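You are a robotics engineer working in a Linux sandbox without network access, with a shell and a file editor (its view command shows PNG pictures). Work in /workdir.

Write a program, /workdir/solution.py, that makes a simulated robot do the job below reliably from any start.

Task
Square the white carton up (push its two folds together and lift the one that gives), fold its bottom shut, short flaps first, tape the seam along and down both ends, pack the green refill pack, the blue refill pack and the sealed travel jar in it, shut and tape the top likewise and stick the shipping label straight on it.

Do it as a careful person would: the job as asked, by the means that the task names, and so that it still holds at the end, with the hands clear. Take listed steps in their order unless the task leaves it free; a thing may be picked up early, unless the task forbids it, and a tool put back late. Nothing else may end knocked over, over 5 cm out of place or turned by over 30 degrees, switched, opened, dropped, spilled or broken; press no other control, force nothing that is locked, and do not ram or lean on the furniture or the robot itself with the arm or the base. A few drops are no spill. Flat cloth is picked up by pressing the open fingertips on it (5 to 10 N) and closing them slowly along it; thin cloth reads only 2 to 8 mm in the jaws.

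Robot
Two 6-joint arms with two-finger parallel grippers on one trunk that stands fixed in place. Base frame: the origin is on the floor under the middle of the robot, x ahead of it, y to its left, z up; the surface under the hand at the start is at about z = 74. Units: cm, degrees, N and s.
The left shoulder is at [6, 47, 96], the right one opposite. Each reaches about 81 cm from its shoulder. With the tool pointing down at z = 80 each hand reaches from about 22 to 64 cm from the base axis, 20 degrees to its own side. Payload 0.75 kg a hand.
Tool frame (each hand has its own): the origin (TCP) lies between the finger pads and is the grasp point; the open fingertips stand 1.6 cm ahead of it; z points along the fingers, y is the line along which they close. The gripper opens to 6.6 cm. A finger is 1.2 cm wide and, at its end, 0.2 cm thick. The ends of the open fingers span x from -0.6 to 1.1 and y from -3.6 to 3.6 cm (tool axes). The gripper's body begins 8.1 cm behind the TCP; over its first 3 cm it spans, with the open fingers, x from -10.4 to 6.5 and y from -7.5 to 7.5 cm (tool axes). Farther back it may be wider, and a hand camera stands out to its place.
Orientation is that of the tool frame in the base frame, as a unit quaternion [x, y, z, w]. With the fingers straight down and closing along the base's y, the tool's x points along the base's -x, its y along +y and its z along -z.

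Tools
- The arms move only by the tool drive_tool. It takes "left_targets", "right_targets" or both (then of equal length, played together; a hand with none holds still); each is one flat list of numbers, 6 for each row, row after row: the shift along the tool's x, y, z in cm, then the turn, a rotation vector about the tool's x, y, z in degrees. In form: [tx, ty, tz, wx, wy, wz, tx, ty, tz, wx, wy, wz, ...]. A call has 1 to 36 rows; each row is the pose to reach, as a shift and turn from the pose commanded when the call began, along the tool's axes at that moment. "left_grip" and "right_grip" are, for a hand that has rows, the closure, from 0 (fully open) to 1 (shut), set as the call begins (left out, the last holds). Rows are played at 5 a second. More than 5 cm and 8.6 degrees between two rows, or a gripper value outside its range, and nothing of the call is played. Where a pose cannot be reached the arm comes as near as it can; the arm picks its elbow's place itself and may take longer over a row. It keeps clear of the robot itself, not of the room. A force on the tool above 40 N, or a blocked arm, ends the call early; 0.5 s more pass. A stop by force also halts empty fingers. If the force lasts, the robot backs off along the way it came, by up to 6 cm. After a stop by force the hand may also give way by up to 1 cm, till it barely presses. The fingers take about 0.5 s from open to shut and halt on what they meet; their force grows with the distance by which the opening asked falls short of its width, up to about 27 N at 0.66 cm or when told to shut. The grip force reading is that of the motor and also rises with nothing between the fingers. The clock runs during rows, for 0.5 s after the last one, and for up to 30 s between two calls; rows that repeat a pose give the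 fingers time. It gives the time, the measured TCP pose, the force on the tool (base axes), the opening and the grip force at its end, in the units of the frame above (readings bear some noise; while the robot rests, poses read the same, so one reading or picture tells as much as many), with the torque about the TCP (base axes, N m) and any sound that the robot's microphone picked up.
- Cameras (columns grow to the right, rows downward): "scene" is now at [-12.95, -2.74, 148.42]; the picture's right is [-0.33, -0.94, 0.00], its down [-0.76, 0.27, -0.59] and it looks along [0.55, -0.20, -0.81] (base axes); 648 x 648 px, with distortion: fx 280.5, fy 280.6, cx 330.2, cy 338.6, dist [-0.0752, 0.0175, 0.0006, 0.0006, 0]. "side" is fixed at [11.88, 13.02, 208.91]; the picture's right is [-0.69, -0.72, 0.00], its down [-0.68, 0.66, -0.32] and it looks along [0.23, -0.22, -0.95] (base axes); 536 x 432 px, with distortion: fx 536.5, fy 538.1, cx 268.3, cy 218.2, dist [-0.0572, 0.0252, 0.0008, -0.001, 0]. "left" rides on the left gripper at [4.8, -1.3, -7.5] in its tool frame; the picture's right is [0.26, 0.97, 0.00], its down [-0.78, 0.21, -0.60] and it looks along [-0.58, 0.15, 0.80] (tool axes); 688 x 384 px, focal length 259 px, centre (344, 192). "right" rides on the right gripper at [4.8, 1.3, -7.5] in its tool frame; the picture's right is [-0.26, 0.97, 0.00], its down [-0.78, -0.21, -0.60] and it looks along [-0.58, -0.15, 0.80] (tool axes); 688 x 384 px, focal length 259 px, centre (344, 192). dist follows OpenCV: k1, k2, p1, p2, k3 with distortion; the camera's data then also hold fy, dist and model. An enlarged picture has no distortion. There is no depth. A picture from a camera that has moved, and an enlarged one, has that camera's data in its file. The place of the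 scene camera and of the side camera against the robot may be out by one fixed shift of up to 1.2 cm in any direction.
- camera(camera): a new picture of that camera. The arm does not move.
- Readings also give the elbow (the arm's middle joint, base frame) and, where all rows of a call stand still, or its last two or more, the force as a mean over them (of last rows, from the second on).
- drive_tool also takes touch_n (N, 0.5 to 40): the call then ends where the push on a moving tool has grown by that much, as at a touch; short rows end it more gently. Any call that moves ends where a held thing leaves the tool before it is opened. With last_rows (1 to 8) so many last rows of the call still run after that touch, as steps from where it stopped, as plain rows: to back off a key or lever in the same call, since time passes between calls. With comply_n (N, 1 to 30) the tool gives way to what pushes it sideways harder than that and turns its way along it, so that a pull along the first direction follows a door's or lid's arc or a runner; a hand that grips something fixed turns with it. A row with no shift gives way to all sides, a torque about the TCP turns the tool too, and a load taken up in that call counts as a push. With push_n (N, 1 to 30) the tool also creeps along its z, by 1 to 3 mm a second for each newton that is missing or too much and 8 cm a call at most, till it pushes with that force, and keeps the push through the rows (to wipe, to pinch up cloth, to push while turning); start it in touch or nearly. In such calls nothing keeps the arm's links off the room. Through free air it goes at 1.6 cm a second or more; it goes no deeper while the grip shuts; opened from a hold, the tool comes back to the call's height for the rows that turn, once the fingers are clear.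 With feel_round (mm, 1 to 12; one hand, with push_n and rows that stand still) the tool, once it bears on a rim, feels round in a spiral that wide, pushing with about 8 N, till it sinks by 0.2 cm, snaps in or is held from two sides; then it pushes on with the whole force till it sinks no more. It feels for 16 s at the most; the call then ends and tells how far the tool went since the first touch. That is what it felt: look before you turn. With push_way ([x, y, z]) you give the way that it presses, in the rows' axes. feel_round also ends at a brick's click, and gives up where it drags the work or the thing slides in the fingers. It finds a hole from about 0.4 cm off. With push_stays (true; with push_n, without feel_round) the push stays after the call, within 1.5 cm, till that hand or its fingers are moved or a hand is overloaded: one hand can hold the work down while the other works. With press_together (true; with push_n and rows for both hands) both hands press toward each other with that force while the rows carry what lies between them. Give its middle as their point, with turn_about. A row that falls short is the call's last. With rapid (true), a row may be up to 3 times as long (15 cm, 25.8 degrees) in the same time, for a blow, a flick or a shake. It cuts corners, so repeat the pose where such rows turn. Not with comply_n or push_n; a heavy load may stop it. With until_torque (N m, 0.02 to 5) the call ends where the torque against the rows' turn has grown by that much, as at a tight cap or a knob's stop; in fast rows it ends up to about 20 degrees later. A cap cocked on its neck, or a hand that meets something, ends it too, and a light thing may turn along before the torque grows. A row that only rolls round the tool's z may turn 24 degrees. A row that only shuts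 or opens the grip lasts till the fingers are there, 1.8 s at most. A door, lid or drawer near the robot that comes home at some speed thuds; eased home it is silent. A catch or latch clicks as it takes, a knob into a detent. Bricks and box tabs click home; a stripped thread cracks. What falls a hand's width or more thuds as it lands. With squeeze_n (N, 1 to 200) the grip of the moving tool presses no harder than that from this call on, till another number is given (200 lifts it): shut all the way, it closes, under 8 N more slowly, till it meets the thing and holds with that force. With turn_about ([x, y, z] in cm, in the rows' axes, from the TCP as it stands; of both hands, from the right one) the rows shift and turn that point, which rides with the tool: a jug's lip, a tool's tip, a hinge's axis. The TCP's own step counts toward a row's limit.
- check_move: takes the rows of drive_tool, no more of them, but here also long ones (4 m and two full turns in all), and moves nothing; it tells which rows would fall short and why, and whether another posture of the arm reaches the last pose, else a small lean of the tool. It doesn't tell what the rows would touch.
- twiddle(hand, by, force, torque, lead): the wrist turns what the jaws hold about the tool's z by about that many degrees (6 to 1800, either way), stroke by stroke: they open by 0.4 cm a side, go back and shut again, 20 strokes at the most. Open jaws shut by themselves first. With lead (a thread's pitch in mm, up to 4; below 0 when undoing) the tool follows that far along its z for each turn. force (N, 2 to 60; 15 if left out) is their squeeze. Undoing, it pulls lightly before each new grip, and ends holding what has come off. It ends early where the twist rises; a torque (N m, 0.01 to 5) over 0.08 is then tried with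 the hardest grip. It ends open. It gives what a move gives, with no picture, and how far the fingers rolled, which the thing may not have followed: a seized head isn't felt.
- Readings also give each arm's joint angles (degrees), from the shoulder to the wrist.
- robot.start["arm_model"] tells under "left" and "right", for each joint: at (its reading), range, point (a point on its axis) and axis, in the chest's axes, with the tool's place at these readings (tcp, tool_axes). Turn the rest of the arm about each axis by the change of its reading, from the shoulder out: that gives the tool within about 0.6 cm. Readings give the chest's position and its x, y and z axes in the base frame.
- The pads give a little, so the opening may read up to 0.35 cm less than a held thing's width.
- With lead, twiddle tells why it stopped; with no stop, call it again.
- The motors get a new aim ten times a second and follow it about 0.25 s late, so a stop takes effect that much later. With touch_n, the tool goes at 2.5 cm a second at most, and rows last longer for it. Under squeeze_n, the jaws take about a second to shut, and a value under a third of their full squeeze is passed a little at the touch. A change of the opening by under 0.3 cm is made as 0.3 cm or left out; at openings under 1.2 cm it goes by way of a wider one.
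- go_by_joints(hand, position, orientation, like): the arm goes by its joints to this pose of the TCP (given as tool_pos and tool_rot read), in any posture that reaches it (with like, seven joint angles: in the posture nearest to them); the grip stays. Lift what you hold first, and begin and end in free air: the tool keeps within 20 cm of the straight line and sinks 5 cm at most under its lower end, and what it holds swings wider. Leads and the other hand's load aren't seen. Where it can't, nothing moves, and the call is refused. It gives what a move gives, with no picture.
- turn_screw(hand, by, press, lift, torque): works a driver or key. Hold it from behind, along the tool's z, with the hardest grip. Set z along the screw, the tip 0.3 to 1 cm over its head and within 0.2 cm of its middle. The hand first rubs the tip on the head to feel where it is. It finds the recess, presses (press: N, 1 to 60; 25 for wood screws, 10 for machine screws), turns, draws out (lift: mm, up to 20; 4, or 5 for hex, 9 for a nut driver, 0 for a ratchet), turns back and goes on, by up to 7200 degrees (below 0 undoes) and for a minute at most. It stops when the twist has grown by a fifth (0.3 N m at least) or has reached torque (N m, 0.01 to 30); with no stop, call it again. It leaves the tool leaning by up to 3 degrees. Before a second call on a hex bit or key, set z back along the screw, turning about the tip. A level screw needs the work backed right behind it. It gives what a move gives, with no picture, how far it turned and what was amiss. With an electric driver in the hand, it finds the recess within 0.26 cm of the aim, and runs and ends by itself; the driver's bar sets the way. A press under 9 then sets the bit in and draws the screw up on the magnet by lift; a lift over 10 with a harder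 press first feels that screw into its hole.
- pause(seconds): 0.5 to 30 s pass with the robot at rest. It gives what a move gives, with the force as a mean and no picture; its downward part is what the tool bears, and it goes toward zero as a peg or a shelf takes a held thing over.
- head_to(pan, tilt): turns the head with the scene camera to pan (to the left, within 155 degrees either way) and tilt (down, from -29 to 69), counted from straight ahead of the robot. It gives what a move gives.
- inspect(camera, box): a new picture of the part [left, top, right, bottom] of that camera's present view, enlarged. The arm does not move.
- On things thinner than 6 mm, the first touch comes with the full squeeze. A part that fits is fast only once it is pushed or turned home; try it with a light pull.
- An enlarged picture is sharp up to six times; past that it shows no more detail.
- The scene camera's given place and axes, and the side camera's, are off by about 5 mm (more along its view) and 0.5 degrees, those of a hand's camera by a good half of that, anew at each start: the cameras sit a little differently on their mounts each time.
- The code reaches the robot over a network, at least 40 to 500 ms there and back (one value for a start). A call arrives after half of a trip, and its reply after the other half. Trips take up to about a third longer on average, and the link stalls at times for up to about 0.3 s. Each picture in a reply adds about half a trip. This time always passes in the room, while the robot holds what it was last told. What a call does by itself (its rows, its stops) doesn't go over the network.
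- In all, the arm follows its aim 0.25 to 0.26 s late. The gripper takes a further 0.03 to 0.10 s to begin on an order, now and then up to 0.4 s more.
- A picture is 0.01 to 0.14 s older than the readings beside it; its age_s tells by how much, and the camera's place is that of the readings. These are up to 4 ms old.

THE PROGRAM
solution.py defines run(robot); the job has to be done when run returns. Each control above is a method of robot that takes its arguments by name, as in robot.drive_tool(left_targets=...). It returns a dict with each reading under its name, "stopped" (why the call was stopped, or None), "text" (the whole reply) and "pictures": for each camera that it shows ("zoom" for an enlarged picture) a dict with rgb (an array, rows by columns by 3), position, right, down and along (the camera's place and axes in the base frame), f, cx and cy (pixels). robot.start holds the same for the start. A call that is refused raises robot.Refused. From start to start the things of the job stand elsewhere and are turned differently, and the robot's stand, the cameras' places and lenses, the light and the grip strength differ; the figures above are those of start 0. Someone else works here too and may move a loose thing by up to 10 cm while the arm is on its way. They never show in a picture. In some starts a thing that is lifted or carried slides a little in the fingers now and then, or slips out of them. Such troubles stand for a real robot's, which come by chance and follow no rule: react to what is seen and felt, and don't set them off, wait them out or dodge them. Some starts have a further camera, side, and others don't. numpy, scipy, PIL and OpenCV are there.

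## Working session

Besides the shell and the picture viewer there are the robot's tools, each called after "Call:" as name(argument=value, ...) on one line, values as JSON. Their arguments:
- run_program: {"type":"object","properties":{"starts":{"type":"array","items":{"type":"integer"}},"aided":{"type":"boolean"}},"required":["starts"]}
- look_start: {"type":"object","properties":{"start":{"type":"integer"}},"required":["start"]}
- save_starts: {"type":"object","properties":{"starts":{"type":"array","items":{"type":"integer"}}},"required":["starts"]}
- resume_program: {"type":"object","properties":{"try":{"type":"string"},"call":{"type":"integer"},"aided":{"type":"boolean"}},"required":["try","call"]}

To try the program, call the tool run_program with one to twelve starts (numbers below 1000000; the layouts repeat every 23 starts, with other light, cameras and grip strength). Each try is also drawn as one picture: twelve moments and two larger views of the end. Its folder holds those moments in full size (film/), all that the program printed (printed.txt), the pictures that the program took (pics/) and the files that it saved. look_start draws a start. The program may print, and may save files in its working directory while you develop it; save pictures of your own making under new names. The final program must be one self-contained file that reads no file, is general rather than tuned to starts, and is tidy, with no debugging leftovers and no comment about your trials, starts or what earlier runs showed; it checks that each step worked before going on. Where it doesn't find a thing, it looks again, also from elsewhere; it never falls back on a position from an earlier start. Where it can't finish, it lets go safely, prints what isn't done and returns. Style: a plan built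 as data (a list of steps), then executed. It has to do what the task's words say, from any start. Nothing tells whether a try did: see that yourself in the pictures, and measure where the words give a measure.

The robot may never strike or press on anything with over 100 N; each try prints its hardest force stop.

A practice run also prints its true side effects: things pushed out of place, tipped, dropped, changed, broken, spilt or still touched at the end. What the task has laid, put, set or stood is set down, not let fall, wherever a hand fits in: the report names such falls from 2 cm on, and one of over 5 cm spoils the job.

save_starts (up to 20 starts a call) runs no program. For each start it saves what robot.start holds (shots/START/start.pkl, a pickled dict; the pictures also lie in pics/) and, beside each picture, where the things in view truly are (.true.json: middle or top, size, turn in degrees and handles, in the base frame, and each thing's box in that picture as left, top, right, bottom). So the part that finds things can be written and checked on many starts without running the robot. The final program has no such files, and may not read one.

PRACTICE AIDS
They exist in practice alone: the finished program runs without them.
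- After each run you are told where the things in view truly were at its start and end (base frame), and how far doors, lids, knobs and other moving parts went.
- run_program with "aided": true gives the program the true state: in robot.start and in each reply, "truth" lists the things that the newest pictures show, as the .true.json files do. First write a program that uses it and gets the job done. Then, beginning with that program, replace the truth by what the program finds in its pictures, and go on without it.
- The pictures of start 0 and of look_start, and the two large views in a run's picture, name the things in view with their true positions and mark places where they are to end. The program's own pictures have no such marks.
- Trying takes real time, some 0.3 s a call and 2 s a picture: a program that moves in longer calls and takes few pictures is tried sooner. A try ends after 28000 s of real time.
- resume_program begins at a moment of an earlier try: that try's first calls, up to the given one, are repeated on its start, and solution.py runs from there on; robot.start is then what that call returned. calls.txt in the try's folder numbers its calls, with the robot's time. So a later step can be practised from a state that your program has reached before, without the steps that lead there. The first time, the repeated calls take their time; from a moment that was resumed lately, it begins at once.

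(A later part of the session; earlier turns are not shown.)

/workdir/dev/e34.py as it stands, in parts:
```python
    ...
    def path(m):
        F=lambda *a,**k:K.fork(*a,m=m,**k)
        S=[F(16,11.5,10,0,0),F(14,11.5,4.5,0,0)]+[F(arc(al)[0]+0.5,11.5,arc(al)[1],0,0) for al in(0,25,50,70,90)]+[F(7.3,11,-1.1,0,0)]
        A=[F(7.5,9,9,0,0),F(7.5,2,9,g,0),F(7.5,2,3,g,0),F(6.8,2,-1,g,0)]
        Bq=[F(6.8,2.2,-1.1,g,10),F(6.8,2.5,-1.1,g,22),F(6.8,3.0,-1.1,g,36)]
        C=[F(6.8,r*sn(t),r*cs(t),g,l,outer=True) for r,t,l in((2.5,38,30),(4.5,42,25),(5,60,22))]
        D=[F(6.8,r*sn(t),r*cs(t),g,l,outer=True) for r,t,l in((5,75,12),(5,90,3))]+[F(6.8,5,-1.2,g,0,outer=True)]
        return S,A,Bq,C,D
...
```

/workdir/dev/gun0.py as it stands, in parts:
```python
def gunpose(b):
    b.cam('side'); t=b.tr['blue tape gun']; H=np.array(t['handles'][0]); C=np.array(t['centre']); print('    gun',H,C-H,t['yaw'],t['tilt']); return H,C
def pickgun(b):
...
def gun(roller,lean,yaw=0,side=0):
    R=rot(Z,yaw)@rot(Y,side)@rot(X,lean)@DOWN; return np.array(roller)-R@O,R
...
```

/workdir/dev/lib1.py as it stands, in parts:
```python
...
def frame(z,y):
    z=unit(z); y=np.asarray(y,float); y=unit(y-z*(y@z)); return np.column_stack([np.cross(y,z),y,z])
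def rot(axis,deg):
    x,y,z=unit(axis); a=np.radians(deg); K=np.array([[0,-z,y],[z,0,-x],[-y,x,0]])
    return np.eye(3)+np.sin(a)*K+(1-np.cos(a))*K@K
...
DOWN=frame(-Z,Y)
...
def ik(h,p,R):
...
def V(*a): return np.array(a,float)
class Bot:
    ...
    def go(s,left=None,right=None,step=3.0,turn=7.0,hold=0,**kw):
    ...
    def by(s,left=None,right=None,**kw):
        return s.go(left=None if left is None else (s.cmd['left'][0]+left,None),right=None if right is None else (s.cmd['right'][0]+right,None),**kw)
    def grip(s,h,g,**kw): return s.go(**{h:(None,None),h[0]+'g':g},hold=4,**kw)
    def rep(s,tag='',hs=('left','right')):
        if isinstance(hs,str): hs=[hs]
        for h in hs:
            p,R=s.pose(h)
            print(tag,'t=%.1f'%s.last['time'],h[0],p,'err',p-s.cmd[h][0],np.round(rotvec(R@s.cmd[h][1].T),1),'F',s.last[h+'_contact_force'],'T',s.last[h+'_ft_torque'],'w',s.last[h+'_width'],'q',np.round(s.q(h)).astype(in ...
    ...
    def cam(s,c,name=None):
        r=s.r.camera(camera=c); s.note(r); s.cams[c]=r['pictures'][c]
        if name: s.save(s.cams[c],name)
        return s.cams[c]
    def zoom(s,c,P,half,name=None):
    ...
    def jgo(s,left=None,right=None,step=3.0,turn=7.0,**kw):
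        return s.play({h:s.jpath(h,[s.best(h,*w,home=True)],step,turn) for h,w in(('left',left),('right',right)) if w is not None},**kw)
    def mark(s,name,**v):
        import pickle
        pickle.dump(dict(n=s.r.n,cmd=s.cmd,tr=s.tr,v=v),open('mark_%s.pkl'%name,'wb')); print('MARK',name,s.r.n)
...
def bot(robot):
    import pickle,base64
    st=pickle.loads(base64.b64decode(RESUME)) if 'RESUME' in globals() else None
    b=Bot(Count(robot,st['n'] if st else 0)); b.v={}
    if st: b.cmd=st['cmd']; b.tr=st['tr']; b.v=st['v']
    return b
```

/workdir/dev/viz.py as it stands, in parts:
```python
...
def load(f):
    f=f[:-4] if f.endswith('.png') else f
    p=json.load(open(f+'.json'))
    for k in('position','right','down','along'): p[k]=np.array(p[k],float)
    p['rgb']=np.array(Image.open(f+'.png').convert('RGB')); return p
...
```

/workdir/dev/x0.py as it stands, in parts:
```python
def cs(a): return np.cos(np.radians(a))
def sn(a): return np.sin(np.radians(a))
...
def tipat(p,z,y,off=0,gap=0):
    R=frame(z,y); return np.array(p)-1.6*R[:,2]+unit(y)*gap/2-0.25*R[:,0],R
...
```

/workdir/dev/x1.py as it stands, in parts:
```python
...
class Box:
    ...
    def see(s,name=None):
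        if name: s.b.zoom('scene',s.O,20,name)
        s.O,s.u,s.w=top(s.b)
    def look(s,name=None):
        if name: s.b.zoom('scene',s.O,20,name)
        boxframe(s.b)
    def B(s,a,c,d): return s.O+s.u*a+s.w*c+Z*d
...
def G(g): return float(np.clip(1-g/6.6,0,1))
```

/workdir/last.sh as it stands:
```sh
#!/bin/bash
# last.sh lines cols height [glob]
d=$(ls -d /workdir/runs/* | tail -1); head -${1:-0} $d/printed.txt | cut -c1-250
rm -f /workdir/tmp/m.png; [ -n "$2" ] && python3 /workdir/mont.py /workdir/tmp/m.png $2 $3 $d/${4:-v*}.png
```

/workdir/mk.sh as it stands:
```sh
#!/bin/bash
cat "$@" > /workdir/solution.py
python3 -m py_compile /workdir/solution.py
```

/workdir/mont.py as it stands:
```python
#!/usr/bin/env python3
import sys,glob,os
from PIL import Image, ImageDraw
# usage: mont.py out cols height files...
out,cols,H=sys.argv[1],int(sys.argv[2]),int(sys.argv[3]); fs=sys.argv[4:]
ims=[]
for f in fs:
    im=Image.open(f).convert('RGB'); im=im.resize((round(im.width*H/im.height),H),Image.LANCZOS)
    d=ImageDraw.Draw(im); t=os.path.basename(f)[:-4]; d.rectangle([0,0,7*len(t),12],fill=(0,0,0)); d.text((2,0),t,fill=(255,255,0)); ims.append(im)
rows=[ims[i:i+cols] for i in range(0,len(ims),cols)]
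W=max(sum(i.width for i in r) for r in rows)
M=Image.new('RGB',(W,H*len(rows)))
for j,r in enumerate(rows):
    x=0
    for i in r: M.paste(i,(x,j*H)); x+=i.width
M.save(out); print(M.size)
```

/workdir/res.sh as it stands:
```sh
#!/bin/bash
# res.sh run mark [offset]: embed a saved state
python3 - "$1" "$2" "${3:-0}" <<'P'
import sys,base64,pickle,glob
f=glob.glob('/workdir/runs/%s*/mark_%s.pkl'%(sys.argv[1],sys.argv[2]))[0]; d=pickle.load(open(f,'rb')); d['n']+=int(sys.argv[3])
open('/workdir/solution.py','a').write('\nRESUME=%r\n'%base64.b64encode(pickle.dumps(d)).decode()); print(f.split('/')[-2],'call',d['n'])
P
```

View /workdir/tmp/m.png

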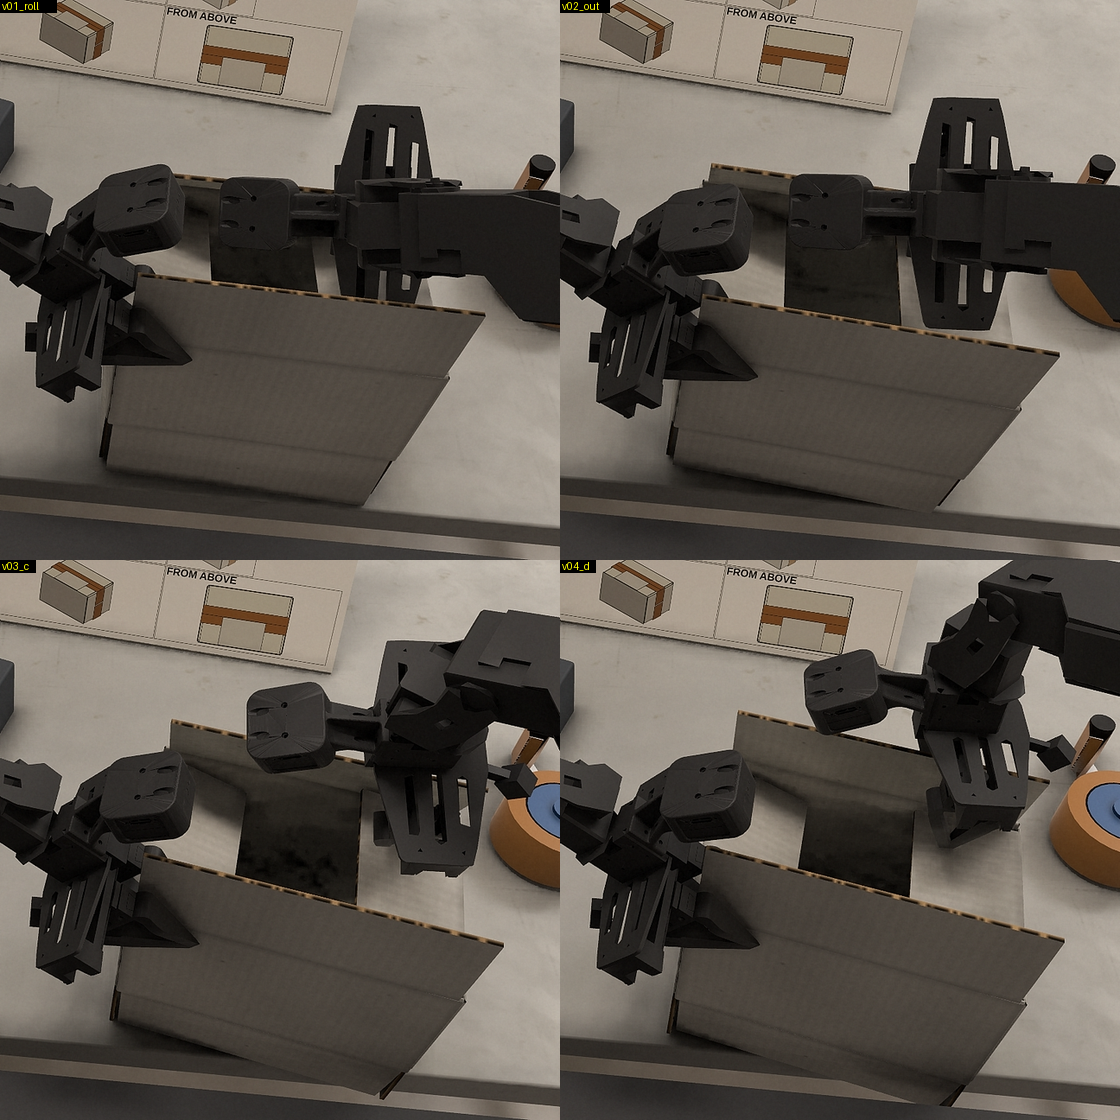

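```bash
cd /workdir; cat >> dev/x1.py <<'P'
def EP(K,e,a,s,h,lam,el=38,off=0):
    """tips' middle at a along, s inward of the hinge, h up; off: the named point lies off cm outward of the middle"""
    u,w=K.u,K.w; R=rot(u,e*lam*K.sg)@frame(-e*u*cs(el)-Z*sn(el),-e*w)
    return K.B(e*a,e*(7.33-s),h)+R[:,1]*off-1.6*R[:,2],R
Box.sg=-1
P
cat > dev/e36.py <<'P'
def run(robot):
    b=bot(robot); b.cam('scene')
    K=Box(b)
    print(EP(K,1,6.5,0,0,40)[1][:,2],EP(K,-1,6.5,0,0,40)[1][:,2])
    b.jgo(right=EP(K,1,14,0,11,0),rg=G(4.6)); b.go(right=[EP(K,1,12,0,7,0),EP(K,1,7.5,0,4.5,0)]); b.go(right=EP(K,1,7,0,-1.1,0),step=1,hold=1)
    b.go(left=EP(K,-1,7,0,-1.0,0),right=(None,None),lg=G(1.3),rg=G(1.3),hold=4); K.see(); b.rep('fork'); b.mark('forks')
    def both(L,**kw): b.go(left=[EP(K,-1,a,r*sn(l),r*cs(l),l) for a,r,l in L],right=[EP(K,1,a,r*sn(l),r*cs(l),l) for a,r,l in L],hold=1,**kw)
    both([(7,-1,12),(7,-.8,25)],step=1,turn=4); K.look('r25'); b.rep('25')
    both([(7,-.3,36),(7,.8,45)],step=1,turn=4); K.look('r45'); b.rep('45')
    both([(7.3,2.2,52),(7.6,3.5,60)],step=0.7,turn=4); K.look(); b.go(left=(None,None),right=(None,None),lg=1,rg=1,hold=3); K.look('r60'); b.rep('60'); b.mark('r60')
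P
python3 - <<'P'
import sys; sys.path.insert(0,'/workdir')
exec(open('/workdir/dev/lib1.py').read()+open('/workdir/dev/x0.py').read()+open('/workdir/dev/x1.py').read())
K=Box.__new__(Box); K.O=V(33.7,-15.3,93.65); K.u=rot(Z,-94)@X; K.w=np.cross(Z,K.u)
for sg in (1,-1):
    K.sg=sg; print(sg,EP(K,1,6.5,0,0,40)[1][:,2])
K.sg=1
for e,h in((1,'right'),(-1,'left')):
    for l in(0,20,40,60,75): print(h,l,[np.round(q) for q in ik(h,*EP(K,e,7,0,0,l))][:1])
P
```

```text
1 [ 0.45  0.76 -0.47]
-1 [-0.34  0.81 -0.47]
right 0 [array([  12.,    8.,  119.,   64.,   57., -113.])]
right 20 [array([  15.,    2.,  129.,   78.,   44., -140.])]
right 40 [array([  18.,   -0.,  138.,  106.,   38., -180.])]
right 60 [array([ 20.,   3., 145., 136.,  46., 137.])]
right 75 [array([ 22.,   9., 148., 149.,  61., 114.])]
left 0 [array([ 60.,  23.,  95.,  62.,  30., -81.])]
left 20 [array([ 55.,  29.,  88.,  65.,  47., -70.])]
left 40 [array([ 52.,  35.,  81.,  71.,  61., -59.])]
left 60 [array([ 49.,  42.,  75.,  79.,  72., -49.])]
left 75 [array([ 48.,  47.,  73.,  85.,  79., -41.])]
```

```bash
cd /workdir; python3 - <<'P'
s=open('dev/x1.py').read()
s=s.replace("Box.sg=-1","Box.sg=1").replace("return K.B(e*a,e*(7.33-s),h)+R[:,1]*off-1.6*R[:,2],R","return K.B(e*a,e*(7.33-s),h)+R[:,1]*off-1.6*R[:,2],R@rot(Z,180 if e>0 else 0)")
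open('dev/x1.py','w').write(s)
P
./mk.sh dev/lib1.py dev/gun0.py dev/x0.py dev/x1.py dev/e36.py; ./res.sh 054 creased
```

```text
054_start16 call 246
```

Call:
resume_program(try="054_start16", call=246, aided=true)

```text
start 16: the program ran to its end; ended at 289 s after 30 calls; force stops 0; side effects: order box back bottom is still touched; order box front bottom is still touched; picture: runs/056_start16/film.png
truly, at the start (base frame, cm): white carton middle [40.5, -11.3, 74.2], turned -81.0 degrees; refill pack middle [32.1, 13.5, 76.0], turned -77.0 degrees; white carton inside top [35.1, -12.2, 81.8], turned -81.0 degrees; refill pack middle [44.0, 13.0, 76.0], turned -51.0 degrees; sealed travel jar middle [36.9, 30.3, 79.1], turned 163.0 degrees; shipping label middle [58.4, 15.1, 81.5], turned -108.0 degrees; white carton left bottom flap middle [30.6, -9.3, 74.8], turned to 0.0 degrees (shut 90.0, open 0.0); white carton front bottom flap middle [30.7, -12.8, 74.2], turned to 0.0 degrees (shut 90.0, open 0.0); white carton left wall middle [40.0, -7.8, 74.8], turned to 2.0 degrees (shut 90.0, open 0.0); white carton back bottom flap middle [33.0, -27.6, 75.1], turned to 0.0 degrees (shut 90.0, open 0.0); white carton back wall middle [42.8, -26.1, 75.1], turned to 178.0 degrees (shut 90.0, open 0.0); white carton left top flap middle [49.3, -6.4, 74.8], turned to 0.0 degrees (shut 90.0, open 0.0); white carton front top flap middle [50.3, -9.8, 74.2], turned to 0.0 degrees (shut 90.0, open 0.0); white carton back top flap middle [52.6, -24.6, 75.1], turned to 0.0 degrees (shut 90.0, open 0.0)
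truly, at the end (base frame, cm): white carton middle [24.4, -12.8, 87.7], turned -109.0 degrees; refill pack middle [46.2, 30.3, 76.0], turned -90.0 degrees; white carton inside top [31.7, -15.3, 93.1], turned -109.0 degrees; refill pack middle [54.0, 30.2, 76.0], turned -90.0 degrees; sealed travel jar middle [38.9, 35.2, 79.1], turned 164.0 degrees; shipping label middle [58.4, 15.1, 81.5], turned -108.0 degrees; white carton left bottom flap middle [34.3, -8.0, 93.4], turned to 88.6 degrees (shut 90.0, open 0.0); white carton right bottom flap middle [29.2, -21.9, 93.4], turned to 88.7 degrees (shut 90.0, open 0.0); white carton front bottom flap middle [27.1, -13.7, 96.3], turned to 47.6 degrees (shut 90.0, open 0.0); white carton back bottom flap middle [36.6, -16.2, 96.4], turned to 45.8 degrees (shut 90.0, open 0.0); white carton right wall middle [28.2, -25.5, 87.7], turned to 92.4 degrees (shut 90.0, open 0.0); white carton left wall middle [35.4, -4.4, 87.6], turned to 92.4 degrees (shut 90.0, open 0.0); white carton back wall middle [39.1, -17.1, 87.6], turned to 87.6 degrees (shut 90.0, open 0.0); white carton right top flap middle [28.1, -25.6, 78.2], turned to -0.0 degrees (shut 90.0, open 0.0); white carton left top flap middle [35.4, -4.4, 78.1], turned to 0.0 degrees (shut 90.0, open 0.0); white carton front top flap middle [24.5, -12.8, 77.8], turned to 1.3 degrees (shut 90.0, open 0.0)
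truly, parts that move: white carton left bottom flap turns from 90 (shut) to 0 (open) degrees: 0 at the start, 0 to 117.8 on the way, 88.6 at the end; white carton front bottom flap turns from 90 (shut) to 0 (open) degrees: 0 at the start, -0.9 to 47.6 on the way, 47.6 at the end; white carton left wall turns from 90 (shut) to 0 (open) degrees: 2 at the start, 2 to 92.4 on the way, 92.4 at the end; white carton back bottom flap turns from 90 (shut) to 0 (open) degrees: 0 at the start, -0.4 to 45.8 on the way, 45.8 at the end; white carton back wall turns from 90 (shut) to 0 (open) degrees: 178 at the start, 87.6 to 178 on the way, 87.6 at the end; white carton left top flap turns from 90 (shut) to 0 (open) degrees: 0 at the start, 0 to 0 on the way, 0 at the end; white carton front top flap turns from 90 (shut) to 0 (open) degrees: 0 at the start, -0.7 to 3.4 on the way, 1.3 at the end; white carton back top flap turns from 90 (shut) to 0 (open) degrees: 0 at the start, -0.9 to 0.2 on the way, -0.9 at the end
    box [ 33.7  -15.3   87.65] u [-0.07 -1.   -0.  ] yaw -94 v [-0. -0. -1.] {'bbf': 0, 'btf': 0, 'bw': 88, 'fbf': -1, 'ftf': -1, 'lbf': 112, 'ltf': 0, 'lw': 92, 'rbf': 56, 'rw': 92}
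[ 0.45  0.76 -0.47] [-0.45 -0.76 -0.47]
    box [ 33.1  -15.25  87.6 ] u [-0.09 -1.   -0.  ] yaw -95 v [-0. -0. -1.] {'bbf': 0, 'btf': -1, 'bw': 90, 'fbf': -1, 'ftf': 2, 'lbf': 118, 'lw': 90, 'rbf': 112, 'rtf': 0, 'rw': 90}
fork t=276.2 l [25.72 -7.07 92.64] err [-1.24 -0.52 -1.05] [ 0.6  0.6 -1.5] F [4.4, -12.4, 0.7] T [0.18, 0.1, -0.35] w 1.26 q [ 61  26  95  65  30 -85]
fork t=276.2 r [ 40.94 -24.07  94.26] err [ 0.5  -0.02  0.67] [ 1.3  2.3 -3. ] F [0.5, 0.5, 13.4] T [-0.32, 0.33, -0.46] w 1.68 q [ 12   9 119  67  56  68]
MARK forks 257
    box [ 32.85 -14.9   87.6 ] u [-0.09 -1.    0.  ] yaw -95 v [-0. -0. -1.] {'bbf': 15, 'bw': 92, 'fbf': 9, 'ftf': 3, 'lbf': 106, 'ltf': 0, 'lw': 88, 'rbf': 99, 'rtf': 0, 'rw': 88}
25 t=279.2 l [26.08 -6.58 93.98] err [-0.54 -0.21  0.16] [-0.7 -2.2 -1.4] F [-5.9, 2.8, 6.2] T [0.39, -1.1, 0.56] w 1.37 q [ 55  30  88  67  50 -71]
25 t=279.2 r [ 40.69 -24.45  95.37] err [ 1.11 -0.32  1.55] [ 3.2  2.2 -4.1] F [6.7, -2.2, 23.4] T [-0.8, 1.25, 0.05] w 1.46 q [ 15   0 132  88  41  34]
    box [ 32.25 -14.9   87.6 ] u [-0.17 -0.99  0.  ] yaw -100 v [-0. -0. -1.] {'bbf': 31, 'bw': 88, 'fbf': 29, 'ftf': 3, 'lbf': 92, 'ltf': 0, 'lw': 92, 'rbf': 88, 'rtf': 0, 'rw': 92}
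45 t=282.3 l [26.84 -6.72 95.19] err [-0.96 -0.24  0.28] [-0.8 -1.2 -1.6] F [-9.7, 10.6, 9.4] T [0.4, -0.9, 0.39] w 1.29 q [ 51  37  78  72  66 -57]
45 t=282.3 r [ 39.68 -24.76  96.  ] err [ 1.28 -0.74  1.09] [ 1.7 -0.5 -2.5] F [12.0, -1.3, 12.1] T [-0.42, 0.45, 0.27] w 1.15 q [ 18  -4 142 117  37 -10]
    box [ 31.8  -15.05  87.6 ] u [-0.32 -0.95  0.  ] yaw -109 v [-0. -0. -1.] {'bbf': 42, 'bw': 88, 'fbf': 42, 'ftf': 1, 'lbf': 92, 'ltf': 0, 'lw': 92, 'rbf': 88, 'rtf': 0, 'rw': 92}
    box [ 31.75 -14.95  87.65] u [-0.32 -0.95  0.  ] yaw -109 v [-0. -0. -1.] {'bbf': 46, 'bw': 88, 'fbf': 48, 'ftf': 1, 'lbf': 89, 'ltf': 0, 'lw': 92, 'rbf': 89, 'rtf': 0, 'rw': 92}
60 t=288.1 l [28.85 -6.62 95.82] err [-1.61 -0.5  -0.07] [-0.4 -0.4 -2. ] F [-6.8, 3.4, 5.8] T [-0.21, -0.02, -0.22] w 0.5 q [ 48  44  68  76  77 -45]
60 t=288.1 r [ 36.91 -25.36  96.4 ] err [ 1.17 -0.98  0.51] [ 2.6  1.4 -3.5] F [8.1, -3.4, 1.5] T [0.88, -0.33, -0.21] w 0.81 q [ 22  -7 152 141  42 -40]
MARK r60 276
```

```bash
cd /workdir; ./last.sh 3 3 500
```

```text
    box [ 33.7  -15.3   87.65] u [-0.07 -1.   -0.  ] yaw -94 v [-0. -0. -1.] {'bbf': 0, 'btf': 0, 'bw': 88, 'fbf': -1, 'ftf': -1, 'lbf': 112, 'ltf': 0, 'lw': 92, 'rbf': 56, 'rw': 92}
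[ 0.45  0.76 -0.47] [-0.45 -0.76 -0.47]
    box [ 33.1  -15.25  87.6 ] u [-0.09 -1.   -0.  ] yaw -95 v [-0. -0. -1.] {'bbf': 0, 'btf': -1, 'bw': 90, 'fbf': -1, 'ftf': 2, 'lbf': 118, 'lw': 90, 'rbf': 112, 'rtf': 0, 'rw': 90}
(1500, 500)
```

View /workdir/tmp/m.png

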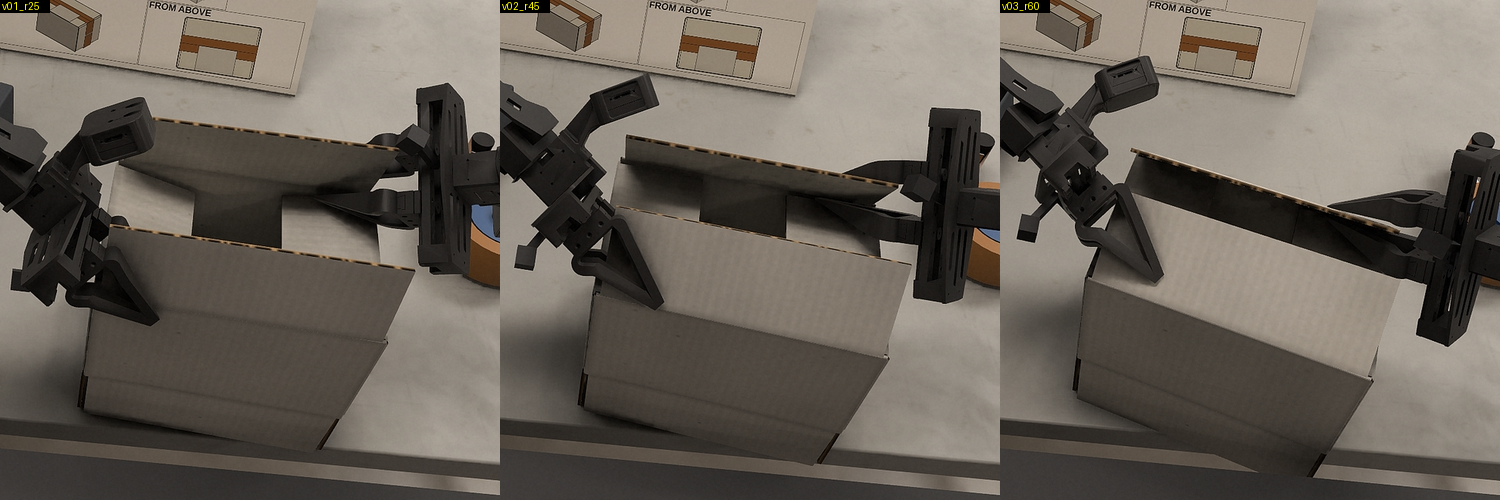

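```bash
cd /workdir; cat > dev/e37.py <<'P'
def run(robot):
    b=bot(robot); b.cam('scene')
    K=Box(b); K.O=V(33.1,-15.25,93.65); K.u=rot(Z,-93)@X; K.w=np.cross(Z,K.u)
    def both(L,**kw): b.go(left=[EP(K,-1,a,r*sn(l),r*cs(l),l) for a,r,l in L],right=[EP(K,1,a,r*sn(l),r*cs(l),l) for a,r,l in L],hold=1,**kw)
    both([(7.6,3.5,72)],step=0.7,turn=4); K.look(); b.rep('72')
    b.grip('right',G(2)); b.go(right=EP(K,1,14,5,5,65),step=1.5); K.see('rel')
    T=lambda a,s,h:EP(K,1,a,s,h,0,el=45)
    b.go(right=T(13,0,8),rg=1); b.go(right=T(5,-1,6))
    b.go(right=[T(5,5*sn(t),5*cs(t)+.5) for t in(15,40,60,80)]+[T(5,5,-1.2)],step=1,hold=1); K.look('far'); b.rep('far')
    b.grip('left',G(2)); p,R=b.cmd['left']; b.go(left=(p-R[:,2]*8,R),step=1.5); K.see('rel2'); b.mark('far')
    u,w=K.u,K.w
    zz=rot(Z,-25)@w*cs(38)-Z*sn(38)
    N=lambda c,d,a=-2:tipat(K.B(a,c,d),zz,rot(Z,-25)@-u)
    b.go(left=(K.B(-14,-8,9),b.cmd['left'][1]),lg=1); b.jgo(left=N(-8,7))
    b.go(left=[N(-7.33+5.8*sn(t),5.8*cs(t)+.5) for t in(15,40,60,75)]+[N(0,1),N(1.5,0.5),N(1.5,-1.2)],step=1,hold=1); b.rep('across','left')
    K.look('both'); b.by(right=Z*10); K.look('held'); b.mark('held')
P
./mk.sh dev/lib1.py dev/gun0.py dev/x0.py dev/x1.py dev/e37.py; ./res.sh 056 r60
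```

```text
056_start16 call 276
```

Call:
resume_program(try="056_start16", call=276, aided=true)

```text
start 16: the program ran to its end; ended at 324 s after 39 calls; force stops 1, the hardest at 53 N; side effects: order box back bottom is still touched; order box front bottom is still touched; picture: runs/057_start16/film.png
truly, at the start (base frame, cm): white carton middle [40.5, -11.3, 74.2], turned -81.0 degrees; refill pack middle [32.1, 13.5, 76.0], turned -77.0 degrees; white carton inside top [35.1, -12.2, 81.8], turned -81.0 degrees; refill pack middle [44.0, 13.0, 76.0], turned -51.0 degrees; sealed travel jar middle [36.9, 30.3, 79.1], turned 163.0 degrees; shipping label middle [58.4, 15.1, 81.5], turned -108.0 degrees; white carton left bottom flap middle [30.6, -9.3, 74.8], turned to 0.0 degrees (shut 90.0, open 0.0); white carton front bottom flap middle [30.7, -12.8, 74.2], turned to 0.0 degrees (shut 90.0, open 0.0); white carton left wall middle [40.0, -7.8, 74.8], turned to 2.0 degrees (shut 90.0, open 0.0); white carton back bottom flap middle [33.0, -27.6, 75.1], turned to 0.0 degrees (shut 90.0, open 0.0); white carton back wall middle [42.8, -26.1, 75.1], turned to 178.0 degrees (shut 90.0, open 0.0); white carton left top flap middle [49.3, -6.4, 74.8], turned to 0.0 degrees (shut 90.0, open 0.0); white carton front top flap middle [50.3, -9.8, 74.2], turned to 0.0 degrees (shut 90.0, open 0.0); white carton back top flap middle [52.6, -24.6, 75.1], turned to 0.0 degrees (shut 90.0, open 0.0)
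truly, at the end (base frame, cm): white carton middle [24.6, -11.9, 87.6], turned -115.0 degrees; refill pack middle [46.2, 30.3, 76.0], turned -90.0 degrees; white carton inside top [31.5, -15.2, 93.1], turned -115.0 degrees; refill pack middle [54.0, 30.2, 76.0], turned -90.0 degrees; sealed travel jar middle [38.9, 35.2, 79.1], turned 164.0 degrees; shipping label middle [58.4, 15.1, 81.5], turned -108.0 degrees; white carton back bottom flap middle [35.2, -16.4, 93.7], turned to 89.8 degrees (shut 90.0, open 0.0); white carton front bottom flap middle [28.0, -13.5, 93.9], turned to 86.5 degrees (shut 90.0, open 0.0); white carton left bottom flap middle [34.9, -8.3, 93.3], turned to 89.7 degrees (shut 90.0, open 0.0); white carton right bottom flap middle [28.3, -21.5, 93.3], turned to 89.7 degrees (shut 90.0, open 0.0); white carton back wall middle [38.7, -18.0, 87.6], turned to 88.1 degrees (shut 90.0, open 0.0); white carton left wall middle [36.4, -4.8, 87.6], turned to 91.9 degrees (shut 90.0, open 0.0); white carton right wall middle [26.8, -25.0, 87.6], turned to 91.9 degrees (shut 90.0, open 0.0); white carton front top flap middle [24.6, -11.9, 77.8], turned to -0.4 degrees (shut 90.0, open 0.0); white carton left top flap middle [36.4, -4.8, 78.2], turned to 0.0 degrees (shut 90.0, open 0.0); white carton right top flap middle [26.8, -25.0, 78.2], turned to -0.0 degrees (shut 90.0, open 0.0)
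truly, parts that move: white carton left bottom flap turns from 90 (shut) to 0 (open) degrees: 0 at the start, 0 to 117.8 on the way, 89.7 at the end; white carton front bottom flap turns from 90 (shut) to 0 (open) degrees: 0 at the start, -0.9 to 87.3 on the way, 86.5 at the end; white carton left wall turns from 90 (shut) to 0 (open) degrees: 2 at the start, 2 to 92.4 on the way, 91.9 at the end; white carton back bottom flap turns from 90 (shut) to 0 (open) degrees: 0 at the start, -0.4 to 90.3 on the way, 89.8 at the end; white carton back wall turns from 90 (shut) to 0 (open) degrees: 178 at the start, 87.6 to 178 on the way, 88.1 at the end; white carton left top flap turns from 90 (shut) to 0 (open) degrees: 0 at the start, 0 to 0 on the way, 0 at the end; white carton front top flap turns from 90 (shut) to 0 (open) degrees: 0 at the start, -1.5 to 3.4 on the way, -0.4 at the end; white carton back top flap turns from 90 (shut) to 0 (open) degrees: 0 at the start, -1 to 0.8 on the way, 0.8 at the end
    box [ 31.75 -14.95  87.65] u [-0.32 -0.95  0.  ] yaw -109 v [-0. -0. -1.] {'bbf': 46, 'bw': 88, 'fbf': 48, 'ftf': 1, 'lbf': 89, 'ltf': 0, 'lw': 92, 'rbf': 89, 'rtf': 0, 'rw': 92}
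TEXT ['stopped in row 5 (right hand): the force on the tool passed its limit at 53 N (the readings are from after the stop); the commanded pose is now the measured one']
    box [ 32.05 -14.95  87.65] u [-0.31 -0.95  0.  ] yaw -108 v [-0. -0. -1.] {'bbf': 50, 'bw': 88, 'fbf': 49, 'ftf': 0, 'lbf': 98, 'ltf': 0, 'lw': 92, 'rbf': 103, 'rtf': 0, 'rw': 92}
72 t=291.5 l [29.04 -6.61 95.76] err [0. 0. 0.] [0. 0. 0.] F [-1.1, 1.6, 3.9] T [1.63, -1.73, 0.45] w 0.45 q [ 48  45  68  78  79 -45]
72 t=291.5 r [ 37.14 -25.58  96.28] err [0. 0. 0.] [0. 0. 0.] F [-1.4, -1.5, 7.1] T [-2.1, 1.97, 0.26] w 0.67 q [ 22  -4 153 148  52 -52]
    box [ 31.4  -15.35  87.8 ] u [-0.33 -0.94  0.01] yaw -109 v [-0.02 -0.   -1.  ] {'bbf': 26, 'bw': 89, 'fbf': 49, 'ftf': 0, 'lbf': 86, 'ltf': 0, 'lw': 91, 'rbf': 87, 'rtf': 0, 'rw': 91}
    box [ 31.25 -15.2   87.6 ] u [-0.34 -0.94  0.  ] yaw -110 v [-0. -0. -1.] {'bbf': 90, 'bw': 89, 'fbf': 50, 'ftf': 0, 'lbf': 90, 'ltf': 0, 'lw': 91, 'rbf': 90, 'rtf': 0, 'rw': 91}
far t=303.9 l [28.7  -6.61 95.73] err [-0.34  0.   -0.03] [-0.8 -1.3 -1.1] F [0.7, 1.6, 0.6] T [0.24, -0.66, -0.38] w 0.42 q [ 48  45  68  78  79 -47]
far t=303.9 r [ 32.84 -22.09  96.02] err [ 1.27 -0.18  2.24] [ 2.2 -2.9 -1.5] F [-3.5, -10.1, 26.4] T [-0.04, 0.04, 0.27] w 0.0 q [ 28 -12 138  65  31  87]
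    box [ 31.55 -14.85  87.6 ] u [-0.42 -0.91  0.  ] yaw -115 v [-0. -0. -1.] {'bbf': 90, 'bw': 89, 'fbf': 26, 'ftf': -1, 'lbf': 90, 'ltf': 0, 'lw': 91, 'rbf': 90, 'rtf': 0, 'rw': 91}
MARK far 303
across t=320.0 l [ 32.89 -13.02  95.16] err [-0.15 -0.2   1.53] [-1.   0.2  0.4] F [-0.9, -0.6, 8.3] T [0.17, 0.1, 0.18] w 0.0 q [ 71  36  73 -40  26  51]
    box [ 31.55 -14.85  87.6 ] u [-0.44 -0.9   0.  ] yaw -116 v [-0. -0. -1.] {'bbf': 90, 'bw': 88, 'fbf': 87, 'ftf': 0, 'lbf': 90, 'ltf': 0, 'lw': 92, 'rbf': 90, 'rtf': 0, 'rw': 92}
    box [ 31.65 -14.95  87.6 ] u [-0.43 -0.9   0.  ] yaw -116 v [-0. -0. -1.] {'bbf': 90, 'bw': 88, 'fbf': 86, 'ftf': 0, 'lbf': 90, 'ltf': 0, 'lw': 92, 'rbf': 90, 'rtf': 0, 'rw': 92}
MARK held 315
```

```bash
cd /workdir; ./last.sh 0 3 500
```

```text
(1500, 1000)
```

View /workdir/tmp/m.png

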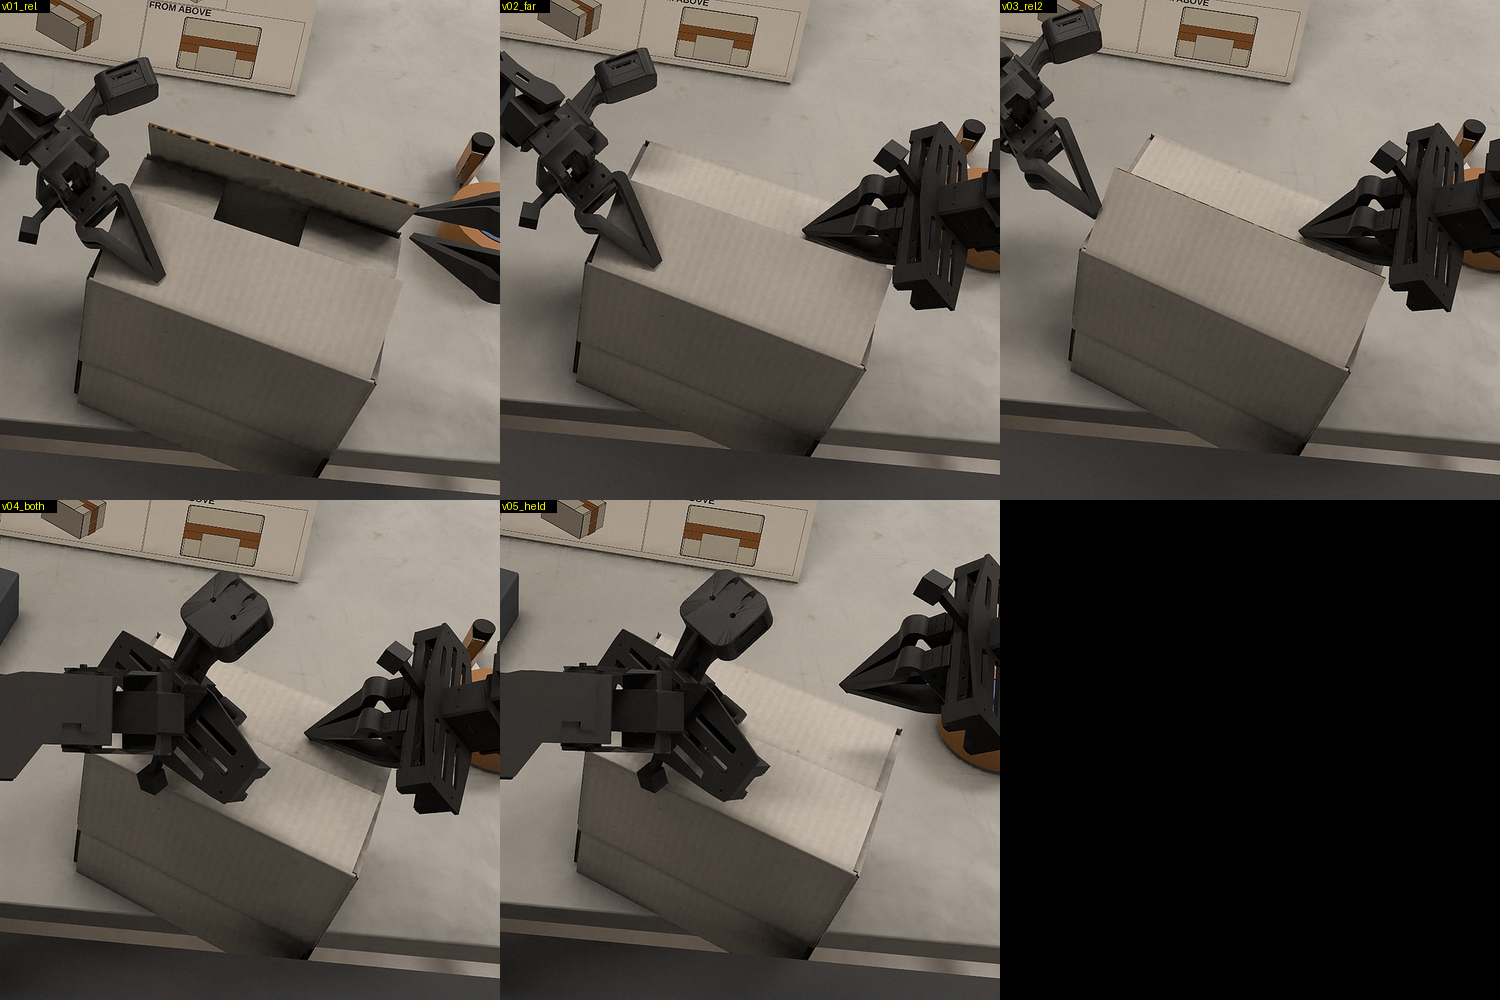

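```bash
cd /workdir; cat tmp/s2.py | head -60; ls runs | head -40; grep -l "pickgun(b)" dev/e*.py
```

```text
exec(open('tmp/s1.py').read().split('import itertools')[0])
def track(h,path,sgn):
    q=[k for k in ik(h,*path[0]) if k[4]*sgn>0]
    if not q: return None
    q=q[0]; Q=[]
    for p,R in path:
        c=ik(h,p,R)
        if not c: return None
        q=min(c,key=lambda k:np.abs(k-q).sum()); Q.append(q)
    return np.array(Q)
for zt in(93.7,86.3):
 for xy,yaw in(((34,-15),-100),((37,-17),-100),((34,-15),-90),((34,-10),-100)):
  O=V(*xy,zt); u=rot(Z,yaw)@X; w=np.cross(Z,u); B=lambda a,c,d:O+u*a+w*c+Z*d
  for el,ya,lam in((38,0,40),(38,15,40),(45,15,35),(38,25,40)):
    def E(e,a,c,d,g=0,lam=0):
        R=rot(u,e*lam)@rot(Z,-ya*e)@frame(-e*u*cs(el)-Z*sn(el),-e*w); return B(e*a,c,d)-R[:,1]*g/2-1.6*R[:,2],R
    P=[E(1,15,2,5,6.6),E(1,6.5,2,-1.5,6.6),E(1,6.5,3,-1,6.6,lam/2),E(1,6.5,3,-1,6.6,lam),E(1,6.5,-2,-1,6.6,lam),E(1,6.5,-3,0,6.6,lam/2),E(1,5,4,0,0)]
    Q=track('right',P,1); print(zt,xy,yaw,el,ya,lam,Q.min(0).round(),Q.max(0).round(),'L',score('left',[E(-1,15,-2,5,6.6),E(-1,6.5,-7,-1.5)])[0]//1)
003_start0
004_start0
005_start0
006_start0
007_start0
008_start0
009_start0
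010_start12
011_start12
012_start8
013_start8
014_start8
015_start12
016_start12
017_start16
018_start16
019_start8
020_start16
021_start16
022_start8
023_start8
024_start18
025_start16
026_start16
027_start16
028_start16
029_start16
030_start16
031_start16
032_start16
033_start16
034_start16
035_start16
036_start16
037_start16
038_start16
039_start16
040_start16
041_start16
042_start16
dev/e4.py
```

```bash
cd /workdir; cat > dev/e38.py <<'P'
def run(robot):
    b=bot(robot); b.cam('scene')
    K=Box(b)
    H,C=gunpose(b)
    b.jgo(right=(V(36,-45,104),DOWN),rg=0.2); b.zoom('scene',C,18,'gun')
    pickgun(b); b.rep('gun','right'); K.see(); b.mark('gun')
    p,R=gun(V(34,-40,86),10,0); b.go(right=(p,R),step=1.5,turn=4); b.cam('scene'); b.zoom('scene',V(34,-40,95),17,'hang'); b.zoom('scene',V(34,-40,88),8,'head'); b.cam('right','r'); gunpose(b); print(b.tr['blue tape gun'])
    b.rep('hang','right')
P
./mk.sh dev/lib1.py dev/gun0.py dev/x0.py dev/x1.py dev/e38.py; ./res.sh 057 held
```

```text
057_start16 call 315
```

Call:
resume_program(try="057_start16", call=315, aided=true)

```text
start 16: the program crashed; ended at 325 s after 5 calls; force stops 1, the hardest at 53 N; side effects: order box back bottom is still touched; order box front bottom is still touched; picture: runs/058_start16/film.png
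truly, at the start (base frame, cm): white carton middle [40.5, -11.3, 74.2], turned -81.0 degrees; refill pack middle [32.1, 13.5, 76.0], turned -77.0 degrees; white carton inside top [35.1, -12.2, 81.8], turned -81.0 degrees; refill pack middle [44.0, 13.0, 76.0], turned -51.0 degrees; sealed travel jar middle [36.9, 30.3, 79.1], turned 163.0 degrees; shipping label middle [58.4, 15.1, 81.5], turned -108.0 degrees; white carton left bottom flap middle [30.6, -9.3, 74.8], turned to 0.0 degrees (shut 90.0, open 0.0); white carton front bottom flap middle [30.7, -12.8, 74.2], turned to 0.0 degrees (shut 90.0, open 0.0); white carton left wall middle [40.0, -7.8, 74.8], turned to 2.0 degrees (shut 90.0, open 0.0); white carton back bottom flap middle [33.0, -27.6, 75.1], turned to 0.0 degrees (shut 90.0, open 0.0); white carton back wall middle [42.8, -26.1, 75.1], turned to 178.0 degrees (shut 90.0, open 0.0); white carton left top flap middle [49.3, -6.4, 74.8], turned to 0.0 degrees (shut 90.0, open 0.0); white carton front top flap middle [50.3, -9.8, 74.2], turned to 0.0 degrees (shut 90.0, open 0.0); white carton back top flap middle [52.6, -24.6, 75.1], turned to 0.0 degrees (shut 90.0, open 0.0)
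truly, at the end (base frame, cm): white carton middle [24.6, -11.9, 87.6], turned -115.0 degrees; refill pack middle [46.2, 30.3, 76.0], turned -90.0 degrees; white carton inside top [31.5, -15.2, 93.1], turned -115.0 degrees; refill pack middle [54.0, 30.2, 76.0], turned -90.0 degrees; sealed travel jar middle [38.9, 35.2, 79.1], turned 164.0 degrees; shipping label middle [58.4, 15.1, 81.5], turned -108.0 degrees; white carton back bottom flap middle [35.2, -16.4, 93.7], turned to 89.8 degrees (shut 90.0, open 0.0); white carton front bottom flap middle [28.0, -13.5, 93.9], turned to 86.6 degrees (shut 90.0, open 0.0); white carton left bottom flap middle [34.9, -8.3, 93.3], turned to 89.7 degrees (shut 90.0, open 0.0); white carton right bottom flap middle [28.3, -21.5, 93.3], turned to 89.7 degrees (shut 90.0, open 0.0); white carton back wall middle [38.7, -18.0, 87.6], turned to 88.1 degrees (shut 90.0, open 0.0); white carton left wall middle [36.4, -4.8, 87.6], turned to 91.9 degrees (shut 90.0, open 0.0); white carton right wall middle [26.8, -25.0, 87.6], turned to 91.9 degrees (shut 90.0, open 0.0); white carton front top flap middle [24.6, -11.9, 77.8], turned to -0.4 degrees (shut 90.0, open 0.0); white carton left top flap middle [36.4, -4.8, 78.2], turned to 0.0 degrees (shut 90.0, open 0.0); white carton right top flap middle [26.8, -25.0, 78.2], turned to -0.0 degrees (shut 90.0, open 0.0)
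truly, parts that move: white carton left bottom flap turns from 90 (shut) to 0 (open) degrees: 0 at the start, 0 to 98.8 on the way, 89.7 at the end; white carton front bottom flap turns from 90 (shut) to 0 (open) degrees: 0 at the start, 0 to 87.3 on the way, 86.6 at the end; white carton left wall turns from 90 (shut) to 0 (open) degrees: 2 at the start, 2 to 92.4 on the way, 91.9 at the end; white carton back bottom flap turns from 90 (shut) to 0 (open) degrees: 0 at the start, 0 to 90.3 on the way, 89.8 at the end; white carton back wall turns from 90 (shut) to 0 (open) degrees: 178 at the start, 87.6 to 178 on the way, 88.1 at the end; white carton left top flap turns from 90 (shut) to 0 (open) degrees: 0 at the start, 0 to 0 on the way, 0 at the end; white carton front top flap turns from 90 (shut) to 0 (open) degrees: 0 at the start, -1.5 to 1.3 on the way, -0.4 at the end; white carton back top flap turns from 90 (shut) to 0 (open) degrees: 0 at the start, 0 to 0 on the way, 0 at the end
    box [ 31.65 -14.95  87.6 ] u [-0.43 -0.9   0.  ] yaw -116 v [-0. -0. -1.] {'bbf': 90, 'bw': 88, 'fbf': 87, 'ftf': 0, 'lbf': 90, 'ltf': 0, 'lw': 92, 'rbf': 90, 'rtf': 0, 'rw': 92}
Traceback (most recent call last):
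  File "solution.py", line 346, in run
    H,C=gunpose(b)
        ~~~~~~~^^^
  File "solution.py", line 163, in gunpose
    b.cam('side'); t=b.tr['blue tape gun']; H=np.array(t['handles'][0]); C=np.array(t['centre']); print('    gun',H,C-H,t['yaw'],t['tilt']); return H,C
                     ~~~~^^^^^^^^^^^^^^^^^
KeyError: 'blue tape gun'
```

```bash
cd /workdir; ./last.sh 0 2 600
```

```text
Traceback (most recent call last):
  File "/workdir/mont.py", line 8, in <module>
    im=Image.open(f).convert('RGB'); im=im.resize((round(im.width*H/im.height),H),Image.LANCZOS)
       ~~~~~~~~~~^^^
FileNotFoundError: [Errno 2] No such file or directory: '/workdir/runs/058_start16/v*.png'
```

View /workdir/tmp/m.png

```text
The path /workdir/tmp/m.png does not exist. Please provide a valid path.
```

```bash
cd /workdir; python3 - <<'P'
import json,glob
for s in range(23):
    N={}
    for f in sorted(glob.glob('shots/%d/pics/*.true.json'%s)):
        d=json.load(open(f)); d=d if isinstance(d,list) else d['things']
        for t in d:
            if 'gun' in t['name']: N.setdefault((t['name'],tuple(t['centre']),t['yaw'],tuple(t['handles'][0])),[]).append(f.split('_')[-1][:-10])
    print(s,N)
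P
python3 - <<'P'
import pickle
d=pickle.load(open('/workdir/runs/057_start16/mark_held.pkl','rb')); print(list(d['tr']))
P
```

```text
0 {}
1 {}
2 {}
3 {}
4 {}
5 {}
6 {}
7 {}
8 {}
9 {}
10 {}
11 {}
12 {}
13 {}
14 {}
15 {}
16 {}
17 {}
18 {}
19 {('blue tape gun', (46.5, -64.6, 76.9), -10.0, (37.0, -64.7, 76.9)): ['left', 'right', 'scene', 'side']}
20 {('blue tape gun', (44.3, -61.6, 76.9), -10.0, (34.8, -61.6, 76.9)): ['left', 'right', 'scene', 'side']}
21 {}
22 {}
['white carton', 'refill pack', 'inside', 'sealed travel jar', 'shipping label', 'left wall', 'right wall', 'left bottom flap', 'back wall', 'right bottom flap', 'left top flap', 'right top flap', 'back bottom flap', 'front bottom flap', 'back top flap', 'front top flap', 'label feeder']
```

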